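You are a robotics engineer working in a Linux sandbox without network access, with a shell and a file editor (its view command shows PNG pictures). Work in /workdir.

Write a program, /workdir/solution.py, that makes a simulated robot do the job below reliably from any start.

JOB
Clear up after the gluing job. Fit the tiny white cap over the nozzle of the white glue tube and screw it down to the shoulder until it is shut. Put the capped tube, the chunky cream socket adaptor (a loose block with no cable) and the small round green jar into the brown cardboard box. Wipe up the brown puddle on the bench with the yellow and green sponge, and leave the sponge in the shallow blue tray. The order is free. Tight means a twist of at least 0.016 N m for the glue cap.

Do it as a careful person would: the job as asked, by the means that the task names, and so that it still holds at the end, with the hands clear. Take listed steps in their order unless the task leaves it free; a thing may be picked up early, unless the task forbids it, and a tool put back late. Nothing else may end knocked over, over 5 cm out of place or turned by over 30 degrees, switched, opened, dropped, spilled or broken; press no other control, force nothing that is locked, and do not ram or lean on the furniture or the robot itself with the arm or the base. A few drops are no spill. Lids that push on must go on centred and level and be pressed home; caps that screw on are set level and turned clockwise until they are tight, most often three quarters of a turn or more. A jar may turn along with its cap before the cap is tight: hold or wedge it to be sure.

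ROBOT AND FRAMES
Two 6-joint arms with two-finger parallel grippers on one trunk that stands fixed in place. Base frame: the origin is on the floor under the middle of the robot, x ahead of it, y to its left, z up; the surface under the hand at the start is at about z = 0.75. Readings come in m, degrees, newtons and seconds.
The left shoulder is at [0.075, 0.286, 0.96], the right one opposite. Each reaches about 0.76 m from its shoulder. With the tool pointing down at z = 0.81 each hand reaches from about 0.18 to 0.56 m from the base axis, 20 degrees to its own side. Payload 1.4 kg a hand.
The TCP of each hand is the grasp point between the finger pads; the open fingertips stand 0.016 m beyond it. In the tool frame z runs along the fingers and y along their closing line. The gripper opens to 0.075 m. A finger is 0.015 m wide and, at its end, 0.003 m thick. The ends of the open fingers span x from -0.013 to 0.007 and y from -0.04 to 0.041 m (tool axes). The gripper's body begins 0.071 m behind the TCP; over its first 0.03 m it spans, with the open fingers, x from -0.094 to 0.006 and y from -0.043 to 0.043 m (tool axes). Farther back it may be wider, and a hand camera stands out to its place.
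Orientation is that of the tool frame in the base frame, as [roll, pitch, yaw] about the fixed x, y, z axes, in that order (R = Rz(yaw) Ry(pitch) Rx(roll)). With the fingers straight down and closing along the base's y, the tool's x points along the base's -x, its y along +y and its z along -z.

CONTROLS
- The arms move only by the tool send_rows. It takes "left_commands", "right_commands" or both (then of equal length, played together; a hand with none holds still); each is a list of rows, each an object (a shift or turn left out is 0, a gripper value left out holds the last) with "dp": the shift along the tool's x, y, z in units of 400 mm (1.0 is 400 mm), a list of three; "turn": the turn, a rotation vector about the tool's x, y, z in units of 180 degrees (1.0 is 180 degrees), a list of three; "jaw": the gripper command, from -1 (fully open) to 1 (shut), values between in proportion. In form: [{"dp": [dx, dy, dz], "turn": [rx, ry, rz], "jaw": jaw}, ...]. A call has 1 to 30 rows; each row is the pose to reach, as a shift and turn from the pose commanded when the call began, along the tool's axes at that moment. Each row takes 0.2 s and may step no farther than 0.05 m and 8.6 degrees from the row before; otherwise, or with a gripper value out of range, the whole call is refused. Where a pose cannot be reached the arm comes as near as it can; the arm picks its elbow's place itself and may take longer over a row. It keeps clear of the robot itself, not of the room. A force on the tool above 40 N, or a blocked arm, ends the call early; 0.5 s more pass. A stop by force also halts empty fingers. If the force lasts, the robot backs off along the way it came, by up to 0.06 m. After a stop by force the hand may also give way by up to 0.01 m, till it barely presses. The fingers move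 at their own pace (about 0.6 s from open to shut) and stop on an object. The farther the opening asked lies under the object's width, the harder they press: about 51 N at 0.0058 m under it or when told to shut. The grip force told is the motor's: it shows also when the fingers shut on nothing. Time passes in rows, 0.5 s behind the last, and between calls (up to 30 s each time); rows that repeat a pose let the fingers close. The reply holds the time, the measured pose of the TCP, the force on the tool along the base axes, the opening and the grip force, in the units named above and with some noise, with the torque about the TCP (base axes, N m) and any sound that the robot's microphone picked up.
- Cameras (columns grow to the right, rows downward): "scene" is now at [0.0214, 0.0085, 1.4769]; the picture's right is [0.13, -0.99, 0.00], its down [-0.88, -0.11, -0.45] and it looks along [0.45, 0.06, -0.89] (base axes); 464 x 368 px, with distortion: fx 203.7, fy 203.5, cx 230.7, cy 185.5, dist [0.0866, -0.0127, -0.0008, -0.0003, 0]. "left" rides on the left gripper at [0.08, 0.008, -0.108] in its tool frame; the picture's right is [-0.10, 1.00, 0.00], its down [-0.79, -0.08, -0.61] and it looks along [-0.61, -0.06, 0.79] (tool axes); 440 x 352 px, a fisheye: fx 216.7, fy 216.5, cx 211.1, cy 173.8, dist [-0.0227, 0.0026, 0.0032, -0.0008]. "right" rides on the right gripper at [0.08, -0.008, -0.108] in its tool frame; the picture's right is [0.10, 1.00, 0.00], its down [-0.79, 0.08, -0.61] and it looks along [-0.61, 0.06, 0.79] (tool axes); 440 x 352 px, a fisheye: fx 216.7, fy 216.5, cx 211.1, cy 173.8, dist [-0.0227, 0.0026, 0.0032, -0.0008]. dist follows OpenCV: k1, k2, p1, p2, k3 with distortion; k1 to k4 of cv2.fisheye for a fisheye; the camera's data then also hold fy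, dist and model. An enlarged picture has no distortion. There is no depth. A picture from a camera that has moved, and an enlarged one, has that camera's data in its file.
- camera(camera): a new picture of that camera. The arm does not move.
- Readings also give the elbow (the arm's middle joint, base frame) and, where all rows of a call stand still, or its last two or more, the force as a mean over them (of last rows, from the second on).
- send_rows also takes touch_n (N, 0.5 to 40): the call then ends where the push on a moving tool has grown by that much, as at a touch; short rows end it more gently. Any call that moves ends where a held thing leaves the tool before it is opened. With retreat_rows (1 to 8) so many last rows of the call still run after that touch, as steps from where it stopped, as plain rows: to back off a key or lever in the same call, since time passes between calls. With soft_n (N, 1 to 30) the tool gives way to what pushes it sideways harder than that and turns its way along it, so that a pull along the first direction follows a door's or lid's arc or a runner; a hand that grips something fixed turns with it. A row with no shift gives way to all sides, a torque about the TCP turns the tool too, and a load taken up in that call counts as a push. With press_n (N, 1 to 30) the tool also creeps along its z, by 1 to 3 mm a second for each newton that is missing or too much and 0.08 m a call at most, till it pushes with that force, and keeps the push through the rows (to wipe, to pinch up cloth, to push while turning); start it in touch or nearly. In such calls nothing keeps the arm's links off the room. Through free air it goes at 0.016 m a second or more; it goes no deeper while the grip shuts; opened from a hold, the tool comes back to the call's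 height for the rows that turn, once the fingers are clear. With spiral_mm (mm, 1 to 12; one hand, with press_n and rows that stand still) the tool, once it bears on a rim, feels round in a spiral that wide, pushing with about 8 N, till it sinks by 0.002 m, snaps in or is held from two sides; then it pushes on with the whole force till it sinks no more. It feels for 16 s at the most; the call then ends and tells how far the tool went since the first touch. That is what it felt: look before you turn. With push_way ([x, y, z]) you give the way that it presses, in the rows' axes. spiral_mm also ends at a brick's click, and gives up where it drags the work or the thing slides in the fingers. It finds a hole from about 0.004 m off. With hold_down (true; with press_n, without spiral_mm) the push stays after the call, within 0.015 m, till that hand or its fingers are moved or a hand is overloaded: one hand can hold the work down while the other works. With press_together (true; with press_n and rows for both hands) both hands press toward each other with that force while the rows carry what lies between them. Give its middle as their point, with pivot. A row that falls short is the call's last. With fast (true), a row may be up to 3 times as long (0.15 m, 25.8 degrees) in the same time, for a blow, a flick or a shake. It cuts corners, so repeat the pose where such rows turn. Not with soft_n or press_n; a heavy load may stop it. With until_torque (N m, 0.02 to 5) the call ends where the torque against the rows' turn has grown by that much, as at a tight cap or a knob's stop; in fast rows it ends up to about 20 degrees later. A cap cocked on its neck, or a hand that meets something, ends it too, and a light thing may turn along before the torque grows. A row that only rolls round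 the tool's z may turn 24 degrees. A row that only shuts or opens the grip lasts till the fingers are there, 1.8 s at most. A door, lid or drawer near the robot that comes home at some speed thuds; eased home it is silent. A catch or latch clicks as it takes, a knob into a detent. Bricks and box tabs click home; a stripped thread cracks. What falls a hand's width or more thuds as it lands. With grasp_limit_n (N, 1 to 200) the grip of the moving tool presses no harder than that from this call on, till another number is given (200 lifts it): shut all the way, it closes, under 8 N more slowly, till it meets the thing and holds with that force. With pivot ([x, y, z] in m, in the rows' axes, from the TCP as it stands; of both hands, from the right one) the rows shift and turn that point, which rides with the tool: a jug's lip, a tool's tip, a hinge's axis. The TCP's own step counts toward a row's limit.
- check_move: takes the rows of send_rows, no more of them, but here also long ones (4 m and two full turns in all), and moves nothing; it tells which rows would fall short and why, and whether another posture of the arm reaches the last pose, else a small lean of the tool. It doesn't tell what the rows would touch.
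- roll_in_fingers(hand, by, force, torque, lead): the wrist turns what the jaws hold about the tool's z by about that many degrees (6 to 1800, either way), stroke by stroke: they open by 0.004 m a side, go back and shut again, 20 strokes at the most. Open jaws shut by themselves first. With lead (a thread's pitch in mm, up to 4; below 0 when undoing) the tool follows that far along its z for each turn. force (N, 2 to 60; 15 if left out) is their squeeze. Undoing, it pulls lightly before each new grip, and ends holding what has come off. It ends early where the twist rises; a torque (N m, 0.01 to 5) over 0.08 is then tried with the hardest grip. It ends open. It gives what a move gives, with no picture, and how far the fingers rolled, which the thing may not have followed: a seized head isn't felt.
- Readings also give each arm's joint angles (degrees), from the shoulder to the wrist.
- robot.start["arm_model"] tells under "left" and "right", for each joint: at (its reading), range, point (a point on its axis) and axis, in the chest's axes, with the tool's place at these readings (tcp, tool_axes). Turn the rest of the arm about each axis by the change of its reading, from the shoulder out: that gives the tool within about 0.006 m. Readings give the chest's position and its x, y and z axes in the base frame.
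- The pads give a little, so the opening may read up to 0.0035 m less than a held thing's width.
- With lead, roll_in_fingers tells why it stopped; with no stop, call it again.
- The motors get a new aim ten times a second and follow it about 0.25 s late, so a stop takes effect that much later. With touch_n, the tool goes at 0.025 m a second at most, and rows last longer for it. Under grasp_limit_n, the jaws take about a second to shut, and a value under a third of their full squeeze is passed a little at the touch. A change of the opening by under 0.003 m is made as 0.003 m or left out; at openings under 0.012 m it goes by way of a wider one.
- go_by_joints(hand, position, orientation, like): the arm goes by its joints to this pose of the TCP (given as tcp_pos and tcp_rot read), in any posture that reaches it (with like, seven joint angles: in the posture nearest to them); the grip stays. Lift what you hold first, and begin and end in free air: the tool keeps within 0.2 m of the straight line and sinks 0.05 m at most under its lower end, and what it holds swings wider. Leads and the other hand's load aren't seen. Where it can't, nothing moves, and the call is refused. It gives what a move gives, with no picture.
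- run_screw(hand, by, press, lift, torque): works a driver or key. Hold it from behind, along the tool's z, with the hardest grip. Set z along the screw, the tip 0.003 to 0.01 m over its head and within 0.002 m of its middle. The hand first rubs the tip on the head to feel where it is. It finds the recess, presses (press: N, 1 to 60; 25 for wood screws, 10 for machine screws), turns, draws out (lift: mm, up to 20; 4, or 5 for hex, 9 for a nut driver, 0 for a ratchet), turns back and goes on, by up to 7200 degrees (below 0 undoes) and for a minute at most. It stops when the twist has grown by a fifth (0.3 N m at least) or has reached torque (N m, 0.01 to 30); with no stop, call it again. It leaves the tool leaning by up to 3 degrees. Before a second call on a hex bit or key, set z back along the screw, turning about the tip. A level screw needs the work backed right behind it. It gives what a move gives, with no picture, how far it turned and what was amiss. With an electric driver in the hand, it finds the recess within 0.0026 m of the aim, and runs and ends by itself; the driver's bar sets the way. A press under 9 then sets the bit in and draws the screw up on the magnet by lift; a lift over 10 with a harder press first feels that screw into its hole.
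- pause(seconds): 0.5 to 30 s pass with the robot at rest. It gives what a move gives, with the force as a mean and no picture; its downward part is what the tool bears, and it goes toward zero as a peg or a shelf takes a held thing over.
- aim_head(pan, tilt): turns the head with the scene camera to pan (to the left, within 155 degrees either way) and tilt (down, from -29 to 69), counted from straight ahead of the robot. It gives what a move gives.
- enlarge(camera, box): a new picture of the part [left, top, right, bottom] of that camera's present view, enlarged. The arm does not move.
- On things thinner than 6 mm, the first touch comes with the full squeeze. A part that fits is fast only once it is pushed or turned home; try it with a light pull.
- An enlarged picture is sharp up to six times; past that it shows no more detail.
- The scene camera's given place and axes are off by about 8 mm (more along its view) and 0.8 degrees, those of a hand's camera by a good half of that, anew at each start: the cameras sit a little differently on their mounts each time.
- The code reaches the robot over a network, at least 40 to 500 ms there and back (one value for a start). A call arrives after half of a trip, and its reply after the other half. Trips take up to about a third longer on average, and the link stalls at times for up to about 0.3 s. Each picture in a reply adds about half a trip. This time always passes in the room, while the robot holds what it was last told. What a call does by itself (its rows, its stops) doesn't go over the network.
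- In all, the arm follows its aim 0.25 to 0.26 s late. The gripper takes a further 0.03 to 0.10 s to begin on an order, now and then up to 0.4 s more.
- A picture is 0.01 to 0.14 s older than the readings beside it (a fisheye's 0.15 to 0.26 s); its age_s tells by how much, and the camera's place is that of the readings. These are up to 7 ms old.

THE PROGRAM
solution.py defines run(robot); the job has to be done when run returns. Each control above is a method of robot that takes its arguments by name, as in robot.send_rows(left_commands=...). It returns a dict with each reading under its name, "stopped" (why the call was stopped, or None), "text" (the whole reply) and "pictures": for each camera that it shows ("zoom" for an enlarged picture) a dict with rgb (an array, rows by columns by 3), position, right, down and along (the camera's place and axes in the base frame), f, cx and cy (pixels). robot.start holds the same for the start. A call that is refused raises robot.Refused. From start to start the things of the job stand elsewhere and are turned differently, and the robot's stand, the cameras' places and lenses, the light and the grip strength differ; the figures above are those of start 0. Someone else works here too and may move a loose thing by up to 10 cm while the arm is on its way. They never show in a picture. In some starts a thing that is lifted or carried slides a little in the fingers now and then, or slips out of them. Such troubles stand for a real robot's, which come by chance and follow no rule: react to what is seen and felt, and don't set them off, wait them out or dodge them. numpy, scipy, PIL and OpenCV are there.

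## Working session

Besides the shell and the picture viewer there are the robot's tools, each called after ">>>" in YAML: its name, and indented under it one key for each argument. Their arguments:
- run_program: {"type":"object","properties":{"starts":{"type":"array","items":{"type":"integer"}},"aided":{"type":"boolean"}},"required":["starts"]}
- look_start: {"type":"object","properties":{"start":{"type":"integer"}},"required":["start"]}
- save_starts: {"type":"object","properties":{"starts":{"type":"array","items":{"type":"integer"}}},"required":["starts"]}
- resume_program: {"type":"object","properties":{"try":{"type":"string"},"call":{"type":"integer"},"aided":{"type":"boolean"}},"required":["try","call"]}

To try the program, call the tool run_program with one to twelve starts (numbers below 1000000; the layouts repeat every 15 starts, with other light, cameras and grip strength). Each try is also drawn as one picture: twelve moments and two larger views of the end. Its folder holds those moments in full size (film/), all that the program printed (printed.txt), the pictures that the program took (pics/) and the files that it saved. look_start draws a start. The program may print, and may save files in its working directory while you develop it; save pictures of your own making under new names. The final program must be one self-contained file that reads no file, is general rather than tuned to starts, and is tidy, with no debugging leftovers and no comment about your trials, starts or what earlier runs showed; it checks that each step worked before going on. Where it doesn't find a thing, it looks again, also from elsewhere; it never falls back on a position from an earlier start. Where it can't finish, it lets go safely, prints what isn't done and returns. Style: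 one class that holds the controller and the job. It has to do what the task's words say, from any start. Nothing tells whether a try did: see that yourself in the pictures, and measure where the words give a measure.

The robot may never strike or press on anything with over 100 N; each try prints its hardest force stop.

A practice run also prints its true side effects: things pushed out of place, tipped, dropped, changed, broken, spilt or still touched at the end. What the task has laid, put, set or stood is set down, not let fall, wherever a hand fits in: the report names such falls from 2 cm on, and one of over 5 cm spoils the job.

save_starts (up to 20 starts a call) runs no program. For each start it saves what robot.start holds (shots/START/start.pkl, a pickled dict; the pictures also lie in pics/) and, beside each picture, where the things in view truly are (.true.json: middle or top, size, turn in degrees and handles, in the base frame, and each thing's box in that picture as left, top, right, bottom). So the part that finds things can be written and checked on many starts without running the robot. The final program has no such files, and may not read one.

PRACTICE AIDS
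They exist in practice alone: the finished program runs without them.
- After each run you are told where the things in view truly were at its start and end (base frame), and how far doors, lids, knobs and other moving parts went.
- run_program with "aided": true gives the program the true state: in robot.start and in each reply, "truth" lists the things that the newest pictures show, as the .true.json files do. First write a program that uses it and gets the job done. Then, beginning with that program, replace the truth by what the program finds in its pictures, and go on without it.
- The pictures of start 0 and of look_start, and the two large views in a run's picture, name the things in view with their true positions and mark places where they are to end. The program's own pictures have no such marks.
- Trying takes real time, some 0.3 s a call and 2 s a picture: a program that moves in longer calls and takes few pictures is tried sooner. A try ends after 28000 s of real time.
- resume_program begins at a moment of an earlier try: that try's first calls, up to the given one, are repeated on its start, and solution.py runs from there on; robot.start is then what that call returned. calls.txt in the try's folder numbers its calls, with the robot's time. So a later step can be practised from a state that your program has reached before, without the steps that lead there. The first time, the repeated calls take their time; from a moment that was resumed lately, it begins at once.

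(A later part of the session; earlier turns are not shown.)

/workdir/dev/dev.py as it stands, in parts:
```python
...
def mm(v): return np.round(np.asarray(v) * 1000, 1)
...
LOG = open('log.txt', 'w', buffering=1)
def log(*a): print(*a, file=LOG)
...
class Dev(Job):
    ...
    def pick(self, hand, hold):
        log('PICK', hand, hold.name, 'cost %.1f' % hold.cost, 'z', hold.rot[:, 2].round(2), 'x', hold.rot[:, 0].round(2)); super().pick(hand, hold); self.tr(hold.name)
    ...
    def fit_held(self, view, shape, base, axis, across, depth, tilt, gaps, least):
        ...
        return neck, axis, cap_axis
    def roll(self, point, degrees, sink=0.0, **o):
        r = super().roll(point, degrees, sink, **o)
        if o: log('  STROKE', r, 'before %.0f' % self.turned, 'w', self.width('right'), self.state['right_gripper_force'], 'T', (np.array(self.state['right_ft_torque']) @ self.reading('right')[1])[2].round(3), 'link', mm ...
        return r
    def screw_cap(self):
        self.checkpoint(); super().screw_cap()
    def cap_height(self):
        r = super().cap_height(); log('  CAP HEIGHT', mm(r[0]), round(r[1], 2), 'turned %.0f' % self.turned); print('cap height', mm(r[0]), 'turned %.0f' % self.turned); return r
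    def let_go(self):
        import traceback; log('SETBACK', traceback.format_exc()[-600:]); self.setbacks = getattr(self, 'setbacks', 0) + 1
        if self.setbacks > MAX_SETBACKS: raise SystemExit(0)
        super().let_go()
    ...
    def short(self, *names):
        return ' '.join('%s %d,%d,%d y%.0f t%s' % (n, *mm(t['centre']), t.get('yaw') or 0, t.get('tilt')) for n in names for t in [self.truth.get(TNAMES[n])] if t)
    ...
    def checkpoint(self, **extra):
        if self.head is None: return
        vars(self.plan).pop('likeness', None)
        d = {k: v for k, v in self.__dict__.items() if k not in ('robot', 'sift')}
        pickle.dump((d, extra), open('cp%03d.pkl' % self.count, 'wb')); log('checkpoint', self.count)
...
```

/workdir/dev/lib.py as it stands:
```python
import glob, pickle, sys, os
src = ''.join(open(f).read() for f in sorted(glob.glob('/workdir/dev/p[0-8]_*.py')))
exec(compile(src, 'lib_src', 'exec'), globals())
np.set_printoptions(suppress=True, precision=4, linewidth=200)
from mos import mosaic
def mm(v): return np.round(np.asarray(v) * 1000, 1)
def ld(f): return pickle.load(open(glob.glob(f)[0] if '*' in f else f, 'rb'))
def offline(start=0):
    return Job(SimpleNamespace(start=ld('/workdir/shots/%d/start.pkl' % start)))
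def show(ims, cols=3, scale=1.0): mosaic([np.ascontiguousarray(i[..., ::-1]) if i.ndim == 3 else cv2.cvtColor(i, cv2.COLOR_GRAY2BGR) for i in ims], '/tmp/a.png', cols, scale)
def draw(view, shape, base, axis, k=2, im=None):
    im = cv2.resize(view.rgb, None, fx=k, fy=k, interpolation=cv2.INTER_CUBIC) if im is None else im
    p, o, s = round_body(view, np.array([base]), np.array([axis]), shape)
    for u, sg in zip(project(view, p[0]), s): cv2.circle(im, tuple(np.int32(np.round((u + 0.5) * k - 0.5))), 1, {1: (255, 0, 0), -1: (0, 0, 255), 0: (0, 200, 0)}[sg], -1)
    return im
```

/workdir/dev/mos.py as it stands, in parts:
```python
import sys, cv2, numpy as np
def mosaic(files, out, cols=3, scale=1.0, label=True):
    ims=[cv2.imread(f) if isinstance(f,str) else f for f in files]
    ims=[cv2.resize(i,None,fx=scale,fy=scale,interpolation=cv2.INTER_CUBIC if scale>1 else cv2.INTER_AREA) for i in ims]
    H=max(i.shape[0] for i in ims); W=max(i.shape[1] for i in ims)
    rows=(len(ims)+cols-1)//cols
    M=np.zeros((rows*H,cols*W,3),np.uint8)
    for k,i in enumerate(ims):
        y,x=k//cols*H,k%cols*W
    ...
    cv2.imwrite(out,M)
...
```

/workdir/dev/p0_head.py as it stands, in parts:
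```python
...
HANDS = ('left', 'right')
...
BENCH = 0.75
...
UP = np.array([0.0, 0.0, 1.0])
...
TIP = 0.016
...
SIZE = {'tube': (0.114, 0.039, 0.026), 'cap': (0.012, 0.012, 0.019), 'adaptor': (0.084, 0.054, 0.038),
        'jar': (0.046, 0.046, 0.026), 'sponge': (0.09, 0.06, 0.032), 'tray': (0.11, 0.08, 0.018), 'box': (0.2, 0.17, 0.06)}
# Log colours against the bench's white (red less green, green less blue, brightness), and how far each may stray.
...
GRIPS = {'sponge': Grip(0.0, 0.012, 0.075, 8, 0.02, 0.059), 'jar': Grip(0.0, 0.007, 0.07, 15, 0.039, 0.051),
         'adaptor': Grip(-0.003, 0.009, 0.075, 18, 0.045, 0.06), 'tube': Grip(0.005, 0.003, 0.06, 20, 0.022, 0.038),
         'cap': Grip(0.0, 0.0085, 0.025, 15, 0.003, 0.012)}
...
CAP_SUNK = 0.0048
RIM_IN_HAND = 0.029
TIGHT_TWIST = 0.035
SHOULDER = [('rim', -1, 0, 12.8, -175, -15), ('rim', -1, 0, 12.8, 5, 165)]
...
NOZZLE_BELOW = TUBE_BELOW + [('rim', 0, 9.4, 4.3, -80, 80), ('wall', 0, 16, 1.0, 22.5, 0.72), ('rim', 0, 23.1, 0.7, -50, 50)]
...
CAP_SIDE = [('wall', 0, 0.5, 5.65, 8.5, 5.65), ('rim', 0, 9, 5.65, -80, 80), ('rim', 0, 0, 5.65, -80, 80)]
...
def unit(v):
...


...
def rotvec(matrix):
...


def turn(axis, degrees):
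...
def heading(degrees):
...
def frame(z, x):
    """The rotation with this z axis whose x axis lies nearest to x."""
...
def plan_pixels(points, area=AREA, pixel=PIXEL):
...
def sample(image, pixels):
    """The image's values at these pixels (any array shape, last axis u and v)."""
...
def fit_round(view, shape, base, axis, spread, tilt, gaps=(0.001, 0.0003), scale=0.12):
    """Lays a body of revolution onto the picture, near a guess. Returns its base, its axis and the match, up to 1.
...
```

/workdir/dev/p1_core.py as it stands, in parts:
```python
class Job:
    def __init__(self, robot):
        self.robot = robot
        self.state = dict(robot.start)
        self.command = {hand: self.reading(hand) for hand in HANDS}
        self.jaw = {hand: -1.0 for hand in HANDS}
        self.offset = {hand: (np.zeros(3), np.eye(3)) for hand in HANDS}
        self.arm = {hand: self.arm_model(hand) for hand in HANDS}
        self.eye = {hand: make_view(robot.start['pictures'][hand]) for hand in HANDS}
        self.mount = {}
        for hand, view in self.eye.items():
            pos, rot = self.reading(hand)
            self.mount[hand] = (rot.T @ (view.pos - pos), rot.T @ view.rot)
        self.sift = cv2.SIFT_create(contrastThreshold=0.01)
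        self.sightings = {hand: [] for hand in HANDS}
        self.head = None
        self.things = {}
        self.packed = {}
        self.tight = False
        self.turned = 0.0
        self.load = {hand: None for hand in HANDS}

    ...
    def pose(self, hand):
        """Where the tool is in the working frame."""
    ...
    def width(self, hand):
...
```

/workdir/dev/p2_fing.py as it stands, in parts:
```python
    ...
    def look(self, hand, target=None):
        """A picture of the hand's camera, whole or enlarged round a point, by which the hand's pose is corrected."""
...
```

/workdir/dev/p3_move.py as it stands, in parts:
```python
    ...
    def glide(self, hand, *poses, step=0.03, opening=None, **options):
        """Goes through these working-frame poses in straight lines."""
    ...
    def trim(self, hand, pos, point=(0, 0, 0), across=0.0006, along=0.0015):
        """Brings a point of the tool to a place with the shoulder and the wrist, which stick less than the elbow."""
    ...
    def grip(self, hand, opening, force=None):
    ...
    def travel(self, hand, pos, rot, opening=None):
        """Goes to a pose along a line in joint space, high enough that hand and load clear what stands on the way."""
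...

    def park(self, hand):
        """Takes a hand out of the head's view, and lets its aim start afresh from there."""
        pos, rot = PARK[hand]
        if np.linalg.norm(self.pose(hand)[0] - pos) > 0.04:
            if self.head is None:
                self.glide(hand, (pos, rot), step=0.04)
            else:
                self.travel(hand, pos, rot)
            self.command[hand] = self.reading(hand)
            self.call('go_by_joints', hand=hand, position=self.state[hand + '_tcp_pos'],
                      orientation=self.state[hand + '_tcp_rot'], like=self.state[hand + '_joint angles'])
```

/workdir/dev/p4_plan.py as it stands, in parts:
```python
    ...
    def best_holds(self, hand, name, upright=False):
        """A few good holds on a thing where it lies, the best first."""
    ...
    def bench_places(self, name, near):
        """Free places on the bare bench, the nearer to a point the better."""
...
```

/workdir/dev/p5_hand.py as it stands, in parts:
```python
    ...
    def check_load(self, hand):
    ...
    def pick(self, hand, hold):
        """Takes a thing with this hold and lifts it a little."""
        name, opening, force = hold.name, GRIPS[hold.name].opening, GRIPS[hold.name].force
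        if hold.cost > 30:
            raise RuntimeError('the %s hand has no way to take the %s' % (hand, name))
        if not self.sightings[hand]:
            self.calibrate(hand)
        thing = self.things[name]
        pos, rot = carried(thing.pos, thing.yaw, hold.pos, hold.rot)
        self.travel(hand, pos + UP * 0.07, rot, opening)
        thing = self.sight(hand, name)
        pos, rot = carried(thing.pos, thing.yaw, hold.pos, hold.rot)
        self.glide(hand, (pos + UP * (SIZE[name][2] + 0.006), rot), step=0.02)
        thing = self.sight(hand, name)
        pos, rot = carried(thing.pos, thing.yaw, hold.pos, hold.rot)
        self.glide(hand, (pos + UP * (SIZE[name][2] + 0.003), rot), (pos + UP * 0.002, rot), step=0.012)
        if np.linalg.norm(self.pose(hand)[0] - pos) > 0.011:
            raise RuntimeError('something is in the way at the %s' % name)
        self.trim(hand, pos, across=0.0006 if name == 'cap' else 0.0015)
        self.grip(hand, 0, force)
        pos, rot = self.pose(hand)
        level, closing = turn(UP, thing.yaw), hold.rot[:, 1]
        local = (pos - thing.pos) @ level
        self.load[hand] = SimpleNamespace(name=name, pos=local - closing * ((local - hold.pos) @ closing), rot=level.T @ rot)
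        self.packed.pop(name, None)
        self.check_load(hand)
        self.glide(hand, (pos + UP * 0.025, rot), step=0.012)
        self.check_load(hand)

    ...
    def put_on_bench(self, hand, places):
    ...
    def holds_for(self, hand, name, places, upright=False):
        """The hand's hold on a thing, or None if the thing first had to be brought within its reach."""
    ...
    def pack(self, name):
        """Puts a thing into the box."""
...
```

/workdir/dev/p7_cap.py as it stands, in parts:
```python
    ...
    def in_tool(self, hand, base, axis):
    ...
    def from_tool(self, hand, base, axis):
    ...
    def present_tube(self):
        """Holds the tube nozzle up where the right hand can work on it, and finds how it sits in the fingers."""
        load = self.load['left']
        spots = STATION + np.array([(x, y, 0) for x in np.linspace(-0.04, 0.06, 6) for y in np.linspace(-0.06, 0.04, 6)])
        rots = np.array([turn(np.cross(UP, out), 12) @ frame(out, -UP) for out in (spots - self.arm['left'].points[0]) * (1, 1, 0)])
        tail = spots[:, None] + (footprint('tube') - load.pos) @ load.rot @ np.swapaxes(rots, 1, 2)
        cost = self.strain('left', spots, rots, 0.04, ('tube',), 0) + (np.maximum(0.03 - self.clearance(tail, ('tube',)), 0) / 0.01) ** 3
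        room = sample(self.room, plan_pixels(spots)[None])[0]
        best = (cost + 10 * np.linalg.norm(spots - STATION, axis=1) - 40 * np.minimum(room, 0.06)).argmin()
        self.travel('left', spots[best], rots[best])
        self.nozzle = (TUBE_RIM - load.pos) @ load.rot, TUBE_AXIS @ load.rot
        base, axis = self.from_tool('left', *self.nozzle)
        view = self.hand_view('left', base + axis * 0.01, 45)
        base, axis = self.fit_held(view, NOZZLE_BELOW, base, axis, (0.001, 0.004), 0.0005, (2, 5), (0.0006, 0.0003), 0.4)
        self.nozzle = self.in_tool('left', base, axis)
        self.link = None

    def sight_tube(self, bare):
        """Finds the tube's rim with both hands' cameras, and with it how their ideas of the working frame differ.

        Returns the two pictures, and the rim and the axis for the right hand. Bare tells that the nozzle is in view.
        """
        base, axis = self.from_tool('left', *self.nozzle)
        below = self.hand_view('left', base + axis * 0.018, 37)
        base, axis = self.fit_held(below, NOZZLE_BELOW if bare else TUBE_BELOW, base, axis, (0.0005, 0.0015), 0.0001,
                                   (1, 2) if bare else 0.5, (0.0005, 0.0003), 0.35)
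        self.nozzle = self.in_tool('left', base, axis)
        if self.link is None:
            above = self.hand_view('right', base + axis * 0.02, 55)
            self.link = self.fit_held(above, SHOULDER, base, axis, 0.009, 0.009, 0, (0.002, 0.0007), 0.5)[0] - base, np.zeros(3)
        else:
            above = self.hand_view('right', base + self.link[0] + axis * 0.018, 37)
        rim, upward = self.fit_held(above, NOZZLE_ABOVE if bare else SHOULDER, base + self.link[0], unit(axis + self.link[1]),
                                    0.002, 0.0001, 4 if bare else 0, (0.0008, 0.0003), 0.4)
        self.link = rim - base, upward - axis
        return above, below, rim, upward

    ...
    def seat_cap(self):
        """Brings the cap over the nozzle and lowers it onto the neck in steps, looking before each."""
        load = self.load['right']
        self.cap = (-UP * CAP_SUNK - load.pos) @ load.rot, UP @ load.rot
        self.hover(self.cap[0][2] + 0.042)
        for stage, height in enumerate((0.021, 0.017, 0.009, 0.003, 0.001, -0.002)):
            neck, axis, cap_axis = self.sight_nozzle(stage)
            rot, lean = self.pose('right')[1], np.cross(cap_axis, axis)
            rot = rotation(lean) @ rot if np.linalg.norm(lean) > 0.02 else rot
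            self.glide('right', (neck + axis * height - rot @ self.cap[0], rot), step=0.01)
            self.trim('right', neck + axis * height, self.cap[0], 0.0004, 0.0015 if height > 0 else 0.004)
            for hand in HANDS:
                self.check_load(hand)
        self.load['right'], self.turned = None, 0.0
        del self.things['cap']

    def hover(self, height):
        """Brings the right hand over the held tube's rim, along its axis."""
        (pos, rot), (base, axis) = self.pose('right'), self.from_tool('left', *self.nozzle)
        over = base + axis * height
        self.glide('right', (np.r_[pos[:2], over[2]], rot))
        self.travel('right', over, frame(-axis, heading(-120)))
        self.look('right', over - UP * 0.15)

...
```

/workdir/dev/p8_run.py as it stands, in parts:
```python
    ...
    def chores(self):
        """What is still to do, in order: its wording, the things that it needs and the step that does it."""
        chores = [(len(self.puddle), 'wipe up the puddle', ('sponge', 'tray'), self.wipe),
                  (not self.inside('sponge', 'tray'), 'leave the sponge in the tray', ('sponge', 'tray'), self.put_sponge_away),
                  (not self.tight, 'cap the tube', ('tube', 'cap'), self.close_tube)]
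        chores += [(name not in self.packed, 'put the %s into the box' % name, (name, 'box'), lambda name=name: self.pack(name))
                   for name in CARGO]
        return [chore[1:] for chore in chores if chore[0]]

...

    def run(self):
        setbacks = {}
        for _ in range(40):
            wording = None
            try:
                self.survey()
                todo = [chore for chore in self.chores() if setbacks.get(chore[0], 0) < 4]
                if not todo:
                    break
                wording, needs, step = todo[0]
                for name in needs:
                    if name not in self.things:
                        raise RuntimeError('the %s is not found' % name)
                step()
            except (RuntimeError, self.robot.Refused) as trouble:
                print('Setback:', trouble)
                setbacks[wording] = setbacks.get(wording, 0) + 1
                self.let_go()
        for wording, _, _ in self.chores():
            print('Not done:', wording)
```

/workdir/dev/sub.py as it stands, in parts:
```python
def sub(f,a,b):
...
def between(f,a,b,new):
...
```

```bash
cd /workdir/dev; python3 - <<'E'
from lib import *
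import glob
FULL = CAP_SIDE + [('wall', 0, 14.5, 2.42, 23, 2.05)]
for f in sorted(glob.glob('../runs/0[23]*/f*_NOZZLE_BELOW.pkl'))[:40:3] + sorted(glob.glob('../runs/0[23]*/f*_TUBE_BELOW.pkl'))[::2]:
    d=ld(f); view=d['view']; base,axis,q=d['out']
    spread = frame(axis, view.rot[:, 0]).T * [[0.0007], [0.00001], [0.002]]
    out=[]
    for sh in (CAP_SIDE, FULL):
        mouth,_,m=fit_round(view, sh, base + axis * 0.007, axis, spread, 0.5, (0.0006, 0.0002)); out.append('%.1f q%.2f'%((mouth-base)@axis*1000,m))
    print(f[8:], '%.2f'%q, out)
E
```

```text
027_start0/f086_NOZZLE_BELOW.pkl 0.34 ['8.4 q0.13', '9.1 q0.02']
027_start0/f114_NOZZLE_BELOW.pkl 0.77 ['6.9 q0.20', '6.8 q0.17']
029_start0/f085_NOZZLE_BELOW.pkl 0.66 ['7.6 q0.12', '7.6 q0.11']
029_start0/f115_NOZZLE_BELOW.pkl 0.84 ['6.2 q0.16', '6.1 q0.15']
030_start0/f107_NOZZLE_BELOW.pkl 0.80 ['6.1 q0.13', '5.9 q0.10']
029_start0/f121_TUBE_BELOW.pkl 0.89 ['8.6 q0.32', '8.8 q0.27']
029_start0/f131_TUBE_BELOW.pkl 0.77 ['9.2 q0.83', '9.1 q0.71']
029_start0/f152_TUBE_BELOW.pkl 0.87 ['7.4 q0.80', '7.4 q0.83']
029_start0/f173_TUBE_BELOW.pkl 0.79 ['7.3 q0.88', '7.2 q0.90']
029_start0/f191_TUBE_BELOW.pkl 0.87 ['7.6 q0.82', '7.6 q0.87']
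030_start0/f115_TUBE_BELOW.pkl 0.88 ['8.4 q0.43', '8.2 q0.28']
030_start0/f123_TUBE_BELOW.pkl 0.71 ['9.8 q0.85', '9.7 q0.74']
030_start0/f137_TUBE_BELOW.pkl 0.85 ['7.5 q0.86', '7.5 q0.88']
030_start0/f153_TUBE_BELOW.pkl 0.82 ['7.4 q0.87', '7.4 q0.90']
030_start0/f175_TUBE_BELOW.pkl 0.84 ['7.5 q0.73', '7.5 q0.71']
031_start0/f157_TUBE_BELOW.pkl 0.80 ['7.6 q0.77', '7.6 q0.82']
031_start0/f187_TUBE_BELOW.pkl 0.78 ['7.2 q0.77', '7.2 q0.82']
031_start0/f219_TUBE_BELOW.pkl 0.72 ['6.9 q0.74', '7.0 q0.79']
```

```bash
cd /workdir/dev; python3 - <<'E'
from sub import *
between('p7_cap.py', "    def screw_cap(self):", None, '''    def cap_height(self, view):
        """How far the cap's mouth stands over the rim in a picture of the left camera, or None if the nozzle is bare."""
        base, axis = self.from_tool('left', *self.nozzle)
        spread = frame(axis, view.rot[:, 0]).T * [[0.0007], [0.00001], [0.002]]
        mouth, _, match = fit_round(view, CAP_SIDE, base + axis * CAP_LOOSE, axis, spread, 0.5, (0.0006, 0.0002))
        return (mouth - base) @ axis if match > 0.42 else None

    def face_cap(self):
        """Brings the open fingers of the right hand to either side of the cap's cone. Returns the cap's height."""
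        for _ in range(4):
            _, below, rim, _ = self.sight_tube(False)
            height, (pos, rot) = self.cap_height(below), self.pose('right')
            if height is None:
                raise RuntimeError('the cap is not on the nozzle')
            point = self.cap[0] + UP * min(height, CAP_LOOSE)
            far = np.linalg.norm(pos + rot @ point - rim) > 0.003
            if far:
                self.glide('right', (rim - rot @ point, rot), step=0.01)
            self.trim('right', rim, point, along=0.001)
            if not far:
                break
        return height

    def screw_cap(self, height):
        """Turns the cap, stroke by stroke, until it is down and the twist has stopped it three times there."""
        start, stops = self.pose('right')[1] @ turn(UP, -25), 0
        to_go = (height - CAP_SHUT) / PITCH * 360
        for stroke in range(16):
            self.grip('right', 0, 20 if to_go > -120 else 40)
            before = self.pose('right')[1]
            stopped = self.roll(75 if stroke else 50, 0.0005, until_torque=TIGHT_TWIST * (1 if to_go < 120 else 2))
            to_go -= np.degrees(rotvec(before.T @ self.pose('right')[1])[2])
            stops += stopped and to_go < 60
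            self.check_load('left')
            self.grip('right', 0.02)
            self.roll(np.degrees(rotvec(self.pose('right')[1].T @ start)[2]))
            height = self.face_cap()
            if stops >= 3 and height < CAP_SHUT + 0.0009:
                return
            # Fingers that closed on the thin spike go lower next time, and those that closed on the skirt higher.
            self.cap = self.cap[0], self.cap[1]
        raise RuntimeError('the cap does not get tight')

    def close_tube(self):
        tube = self.holds_for('left', 'tube', None, upright=True)
        if not tube or 'cap' in self.things and not self.holds_for('right', 'cap', None, upright=True):
            return
        self.pick('left', tube)
        height = self.cap_height(self.present_tube())
        if height is None:
            self.need('cap')
            self.pick('right', self.best_holds('right', 'cap', True)[0])
            self.seat_cap()
        else:
            self.cap = UP * (TIP + 0.0105), -UP
            self.hover(0.075, 0.02)
            self.face_cap()
        self.screw_cap(height or CAP_LOOSE)
        self.tight = True
        self.lift('right')
        self.park('right')
        del self.things['upright']
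        self.pack('tube')
''')
sub('p7_cap.py', '''            # Fingers that closed on the thin spike go lower next time, and those that closed on the skirt higher.
            self.cap = self.cap[0], self.cap[1]
''', '')
between('p7_cap.py', "    def hover(self, height):", "    def cap_height", '''    def hover(self, height, opening=None):
        """Brings the right hand over the held tube's rim, along its axis."""
        base, axis = self.from_tool('left', *self.nozzle)
        self.travel('right', base + axis * height, frame(-axis, heading(-120)), opening)
        self.look('right', base - UP * 0.08)

    def roll(self, degrees, sink=0.0, **options):
        """Turns the right tool clockwise about the cap's axis."""
        (pos, rot), parts = self.pose('right'), np.linspace(0, 1, int(abs(degrees) / 7.5) + 2)[1:]
        rots = rot @ turn(UP, degrees * parts)
        way = pos + (rot - rots) @ self.cap[0] + np.outer(parts, rot[:, 2]) * sink
        return self.glide('right', *zip(way, rots), **options)

''')
sub('p7_cap.py', "        self.load['right'], self.turned = None, 0.0\n", "        self.load['right'] = None\n")
sub('p7_cap.py', '''        """Holds the tube nozzle up where the right hand can work on it, and finds how it sits in the fingers."""''',
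 '''        """Holds the tube nozzle up where the right hand can work on it. Returns the picture that shows how it is held."""''')
sub('p7_cap.py', '''        room = sample(self.room, plan_pixels(spots)[None])[0]
''', '''        room = sample(self.room, plan_pixels(spots)[None])[0]
        if 'cap' in self.things:
            cost += (np.maximum(0.11 - np.linalg.norm((spots - self.things['cap'].pos)[:, :2], axis=1), 0) / 0.02) ** 2
''')
between('p7_cap.py', "        base, axis = self.fit_held(view, NOZZLE_BELOW, base, axis, (0.001, 0.004)", "    def sight_tube", '''        base, axis = self.fit_held(view, NOZZLE_BELOW, base, axis, (0.001, 0.004), 0.0005, (2, 5), (0.0006, 0.0003), 0.3)
        self.nozzle, self.link = self.in_tool('left', base, axis), None
        out = unit(rots[best][:, 2] * (1, 1, 0))
        self.things['upright'] = SimpleNamespace(pos=np.r_[base[:2], base[2] + 0.03 - SIZE['upright'][2]] - out * 0.06,
                                                 yaw=np.degrees(np.arctan2(out[1], out[0])))
        return view

''')
sub('p0_head.py', "RIM_IN_HAND = 0.029\n", "CAP_LOOSE, CAP_SHUT, PITCH = 0.0074, 0.0054, 0.002\n")
sub('p0_head.py', "'box': (0.2, 0.17, 0.06)}", "'box': (0.2, 0.17, 0.06),\n        'upright': (0.15, 0.05, 0.16)}")
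sub('p1_core.py', "        self.turned = 0.0\n", "")
sub('p5_hand.py', "self.load[hand] = SimpleNamespace(name=name, pos=local - closing * ((local - hold.pos) @ closing), rot=level.T @ rot)",
 "self.load[hand] = SimpleNamespace(name=name, pos=local - closing * ((local - hold.pos) @ closing), rot=level.T @ rot,\n                                          home=np.r_[thing.pos[:2], BENCH])")
sub('p3_move.py', "    def park(self, hand):", '''    def lift(self, hand):
        """Opens fingers that hold no load, and rises a little."""
        if not self.load[hand] and self.jaw[hand] > 0.9:
            self.grip(hand, self.width(hand) + 0.015)
        pos, rot = self.pose(hand)
        self.glide(hand, (np.r_[pos[:2], min(pos[2] + 0.04, 1.0)], rot), step=0.015)

    def park(self, hand):''')
between('p8_run.py', "    def let_go(self):", "    def run(self):", '''    def need(self, name):
        if name not in self.things:
            raise RuntimeError('the %s is not found' % name)

    def let_go(self):
        """Sets down what the hands still hold, and takes them clear."""
        for hand in reversed(HANDS):
            load = self.load[hand]
            try:
                if load and self.width(hand) > GRIPS[load.name].least / 2:
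                    self.lift(hand)
                    self.put_on_bench(hand, self.bench_places(load.name, load.home))
            except (RuntimeError, self.robot.Refused) as trouble:
                print('Setback:', trouble)
            self.load[hand] = None
            self.lift(hand)
            self.park(hand)
            self.things.pop('upright', None)

''')
sub('p8_run.py', """                    if name not in self.things:
                        raise RuntimeError('the %s is not found' % name)
                step()""", """                    self.need(name)
                step()""")
sub('p8_run.py', "('tube', 'cap'), self.close_tube", "('tube',), self.close_tube")
between('dev.py', "    def roll(self, point", "    def let_go", '''    def roll(self, degrees, sink=0.0, **o):
        before = self.pose('right')[1]
        r = super().roll(degrees, sink, **o)
        if o: log('  STROKE', r, '%.0f' % np.degrees(rotvec(before.T @ self.pose('right')[1])[2]), 'w', mm(self.width('right')), self.state['right_gripper_force'], o['until_torque'], 'link', mm(self.link[0]), 'nozzle', mm(self.nozzle[0]), self.short('cap', 'tube'))
        return r
    def screw_cap(self, height):
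        self.checkpoint(); super().screw_cap(height)
    def cap_height(self, view):
        r = super().cap_height(view); LOG.write(' |H %s' % (r and mm(r))); return r
''')
E
grep -n "nozzle\b" p7_cap.py | head -30; ./mk.sh e13.py
```

```text
21:        """Holds the tube nozzle up where the right hand can work on it. Returns the picture that shows how it is held."""
32:        self.nozzle = (TUBE_RIM - load.pos) @ load.rot, TUBE_AXIS @ load.rot
33:        base, axis = self.from_tool('left', *self.nozzle)
36:        self.nozzle, self.link = self.in_tool('left', base, axis), None
45:        Returns the two pictures, and the rim and the axis for the right hand. Bare tells that the nozzle is in view.
47:        base, axis = self.from_tool('left', *self.nozzle)
51:        self.nozzle = self.in_tool('left', base, axis)
62:    def sight_nozzle(self, stage):
79:        """Brings the cap over the nozzle and lowers it onto the neck in steps, looking before each."""
84:            neck, axis, cap_axis = self.sight_nozzle(stage)
96:        base, axis = self.from_tool('left', *self.nozzle)
108:        """How far the cap's mouth stands over the rim in a picture of the left camera, or None if the nozzle is bare."""
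109:        base, axis = self.from_tool('left', *self.nozzle)
120:                raise RuntimeError('the cap is not on the nozzle')
```

>>> run_program:
  starts: [0,1,2]
  aided: true

```text
start 0: the program ran to its end; ended at 504 s after 327 calls; force stops 0; side effects: none; picture: runs/032_start0/film.png
truly, at the start (base frame, m): screen glue tube middle [0.5, -0.058, 0.796], turned 89.0 degrees; box for repaired phones middle [0.429, 0.378, 0.78], turned 37.0 degrees; cream socket adaptor middle [0.5, -0.064, 0.769], turned 90.0 degrees; flux jar middle [0.52, 0.07, 0.762], turned 90.0 degrees; sponge middle [0.402, -0.338, 0.766]; parts tray top [0.52, -0.29, 0.751], turned 88.0 degrees; green flux lid middle [0.52, 0.07, 0.771], turned 90.0 degrees; parts tray middle [0.52, -0.29, 0.759], turned 90.0 degrees; yellow screwdriver middle [0.613, -0.178, 0.756], turned 87.0 degrees; hot air heat knob middle [0.569, -0.402, 0.808], turned to -0.0 degrees (shut -120.0, open 120.0); hot air station flex middle [0.613, -0.032, 0.757]; red screwdriver middle [0.636, -0.188, 0.756], turned 98.0 degrees; hot air station plug middle [0.61, 0.2, 0.783], turned 90.0 degrees; hot air switch middle [0.574, -0.445, 0.807], turned to 12.0 degrees (shut 12.0, open -12.0)
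truly, at the end (base frame, m): screen glue tube middle [0.384, 0.362, 0.761], turned 125.0 degrees; box for repaired phones middle [0.429, 0.378, 0.78], turned 37.0 degrees; cream socket adaptor middle [0.435, 0.428, 0.772], turned 126.0 degrees; flux jar middle [0.487, 0.365, 0.765], turned -119.0 degrees; sponge middle [0.519, -0.289, 0.768]; parts tray top [0.52, -0.29, 0.751], turned 88.0 degrees; glue cap middle [0.42, 0.313, 0.769], turned 51.0 degrees; green flux lid middle [0.487, 0.365, 0.774], turned -119.0 degrees; hot air heat knob middle [0.569, -0.402, 0.808], turned to -0.0 degrees (shut -120.0, open 120.0); parts tray middle [0.52, -0.29, 0.759], turned 90.0 degrees; soldering station plug middle [0.61, 0.491, 0.783], turned 90.0 degrees; black phone charger middle [0.61, 0.394, 0.792], turned 90.0 degrees
truly, parts that move: hot air heat knob turns from -120 (shut) to 120 (open) degrees: -0 at the start, -0 to -0 on the way, -0 at the end; hot air switch turns from 12 (shut) to -12 (open) degrees: 12 at the start, 12 to 12 on the way, 12 at the end; iron heat knob turns from -120 (shut) to 120 (open) degrees: 0 at the start, 0 to 0 on the way, 0 at the end; soldering station switch turns from 12 (shut) to -12 (open) degrees: 12 at the start, 12 to 12 on the way, 12 at the end
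Setback: the left hand stopped: stopped in row 5 (left hand): the held thing left the tool; the commanded pose is now the measured one

start 1: the program ran to its end; ended at 569 s after 340 calls; force stops 0; side effects: none; picture: runs/032_start1/film.png
truly, at the start (base frame, m): screen glue tube middle [0.5, -0.108, 0.796], turned 89.0 degrees; box for repaired phones middle [0.427, 0.289, 0.78], turned 19.0 degrees; cream socket adaptor middle [0.5, -0.114, 0.769], turned 90.0 degrees; flux jar middle [0.52, 0.02, 0.762], turned 90.0 degrees; sponge middle [0.352, -0.317, 0.766]; parts tray top [0.42, -0.443, 0.751], turned 147.0 degrees; parts tray middle [0.42, -0.443, 0.759], turned 149.0 degrees; green flux lid middle [0.52, 0.02, 0.771], turned 90.0 degrees; hot air heat knob middle [0.569, -0.452, 0.808], turned to -0.0 degrees (shut -120.0, open 120.0); yellow screwdriver middle [0.613, -0.228, 0.756], turned 87.0 degrees; hot air station plug middle [0.61, 0.15, 0.783], turned 90.0 degrees; red screwdriver middle [0.636, -0.238, 0.756], turned 98.0 degrees; hot air station middle [0.645, -0.466, 0.817], turned -90.0 degrees; hot air station flex middle [0.613, -0.082, 0.757]; charging hub plug middle [0.61, 0.247, 0.783], turned 90.0 degrees
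truly, at the end (base frame, m): screen glue tube middle [0.463, 0.315, 0.761], turned 107.0 degrees; box for repaired phones middle [0.427, 0.289, 0.78], turned 19.0 degrees; cream socket adaptor middle [0.381, 0.304, 0.772], turned 109.0 degrees; flux jar middle [0.397, 0.235, 0.765], turned 37.0 degrees; sponge middle [0.416, -0.443, 0.768]; parts tray top [0.42, -0.443, 0.751], turned 147.0 degrees; parts tray middle [0.42, -0.443, 0.759], turned 149.0 degrees; green flux lid middle [0.397, 0.235, 0.774], turned 37.0 degrees; glue cap middle [0.482, 0.257, 0.769], turned 161.0 degrees; hot air heat knob middle [0.569, -0.452, 0.808], turned to -0.0 degrees (shut -120.0, open 120.0); soldering station plug middle [0.61, 0.441, 0.783], turned 90.0 degrees
truly, parts that move: hot air heat knob turns from -120 (shut) to 120 (open) degrees: -0 at the start, -0 to -0 on the way, -0 at the end; hot air switch turns from 12 (shut) to -12 (open) degrees: 12 at the start, 12 to 12 on the way, 12 at the end; iron heat knob turns from -120 (shut) to 120 (open) degrees: 0 at the start, 0 to 0 on the way, 0 at the end
Setback: the tube is not held well
Setback: the right hand stopped: stopped in row 3 (right hand): the held thing left the tool; the commanded pose is now the measured one

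start 2: the program ran to its end; ended at 818 s after 683 calls; force stops 0; side effects: glue is still touched; picture: runs/032_start2/film.png
truly, at the start (base frame, m): screen glue tube middle [0.5, -0.058, 0.796], turned 89.0 degrees; box for repaired phones middle [0.44, 0.312, 0.78], turned 7.0 degrees; cream socket adaptor middle [0.5, -0.064, 0.769], turned 90.0 degrees; flux jar middle [0.52, 0.07, 0.762], turned 90.0 degrees; sponge middle [0.408, -0.319, 0.766]; parts tray top [0.52, -0.29, 0.751], turned 88.0 degrees; green flux lid middle [0.52, 0.07, 0.771], turned 90.0 degrees; parts tray middle [0.52, -0.29, 0.759], turned 90.0 degrees; yellow screwdriver middle [0.613, -0.178, 0.756], turned 87.0 degrees; hot air heat knob middle [0.569, -0.402, 0.808], turned to -0.0 degrees (shut -120.0, open 120.0); hot air station flex middle [0.613, -0.032, 0.757]; red screwdriver middle [0.636, -0.188, 0.756], turned 98.0 degrees; hot air station plug middle [0.61, 0.2, 0.783], turned 90.0 degrees; grey phone battery middle [0.645, 0.05, 0.753], turned 172.0 degrees
truly, at the end (base frame, m): screen glue tube middle [0.378, -0.153, 0.814], turned 123.0 degrees; box for repaired phones middle [0.44, 0.312, 0.78], turned 7.0 degrees; cream socket adaptor middle [0.5, -0.064, 0.769], turned 90.0 degrees; flux jar middle [0.52, 0.07, 0.762], turned 90.0 degrees; sponge middle [0.522, -0.289, 0.768]; parts tray top [0.523, -0.29, 0.751], turned 88.0 degrees; glue cap middle [0.386, -0.168, 0.874], turned 41.0 degrees; parts tray middle [0.523, -0.29, 0.759], turned 90.0 degrees; yellow screwdriver middle [0.613, -0.178, 0.756], turned 87.0 degrees; green flux lid middle [0.52, 0.07, 0.771], turned 90.0 degrees; hot air station flex middle [0.613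, -0.032, 0.757]; red screwdriver middle [0.636, -0.188, 0.756], turned 98.0 degrees; hot air heat knob middle [0.569, -0.402, 0.808], turned to -0.0 degrees (shut -120.0, open 120.0); grey phone battery middle [0.645, 0.05, 0.753], turned 172.0 degrees; hot air station middle [0.645, -0.416, 0.817], turned -90.0 degrees; board brush middle [0.725, -0.17, 0.758], turned 94.0 degrees
truly, parts that move: hot air heat knob turns from -120 (shut) to 120 (open) degrees: -0 at the start, -0 to -0 on the way, -0 at the end; hot air switch turns from 12 (shut) to -12 (open) degrees: 12 at the start, 12 to 12 on the way, 12 at the end
Setback: the cap does not get tight
Setback: the cap is not on the nozzle
Setback: the cap is not on the nozzle
```

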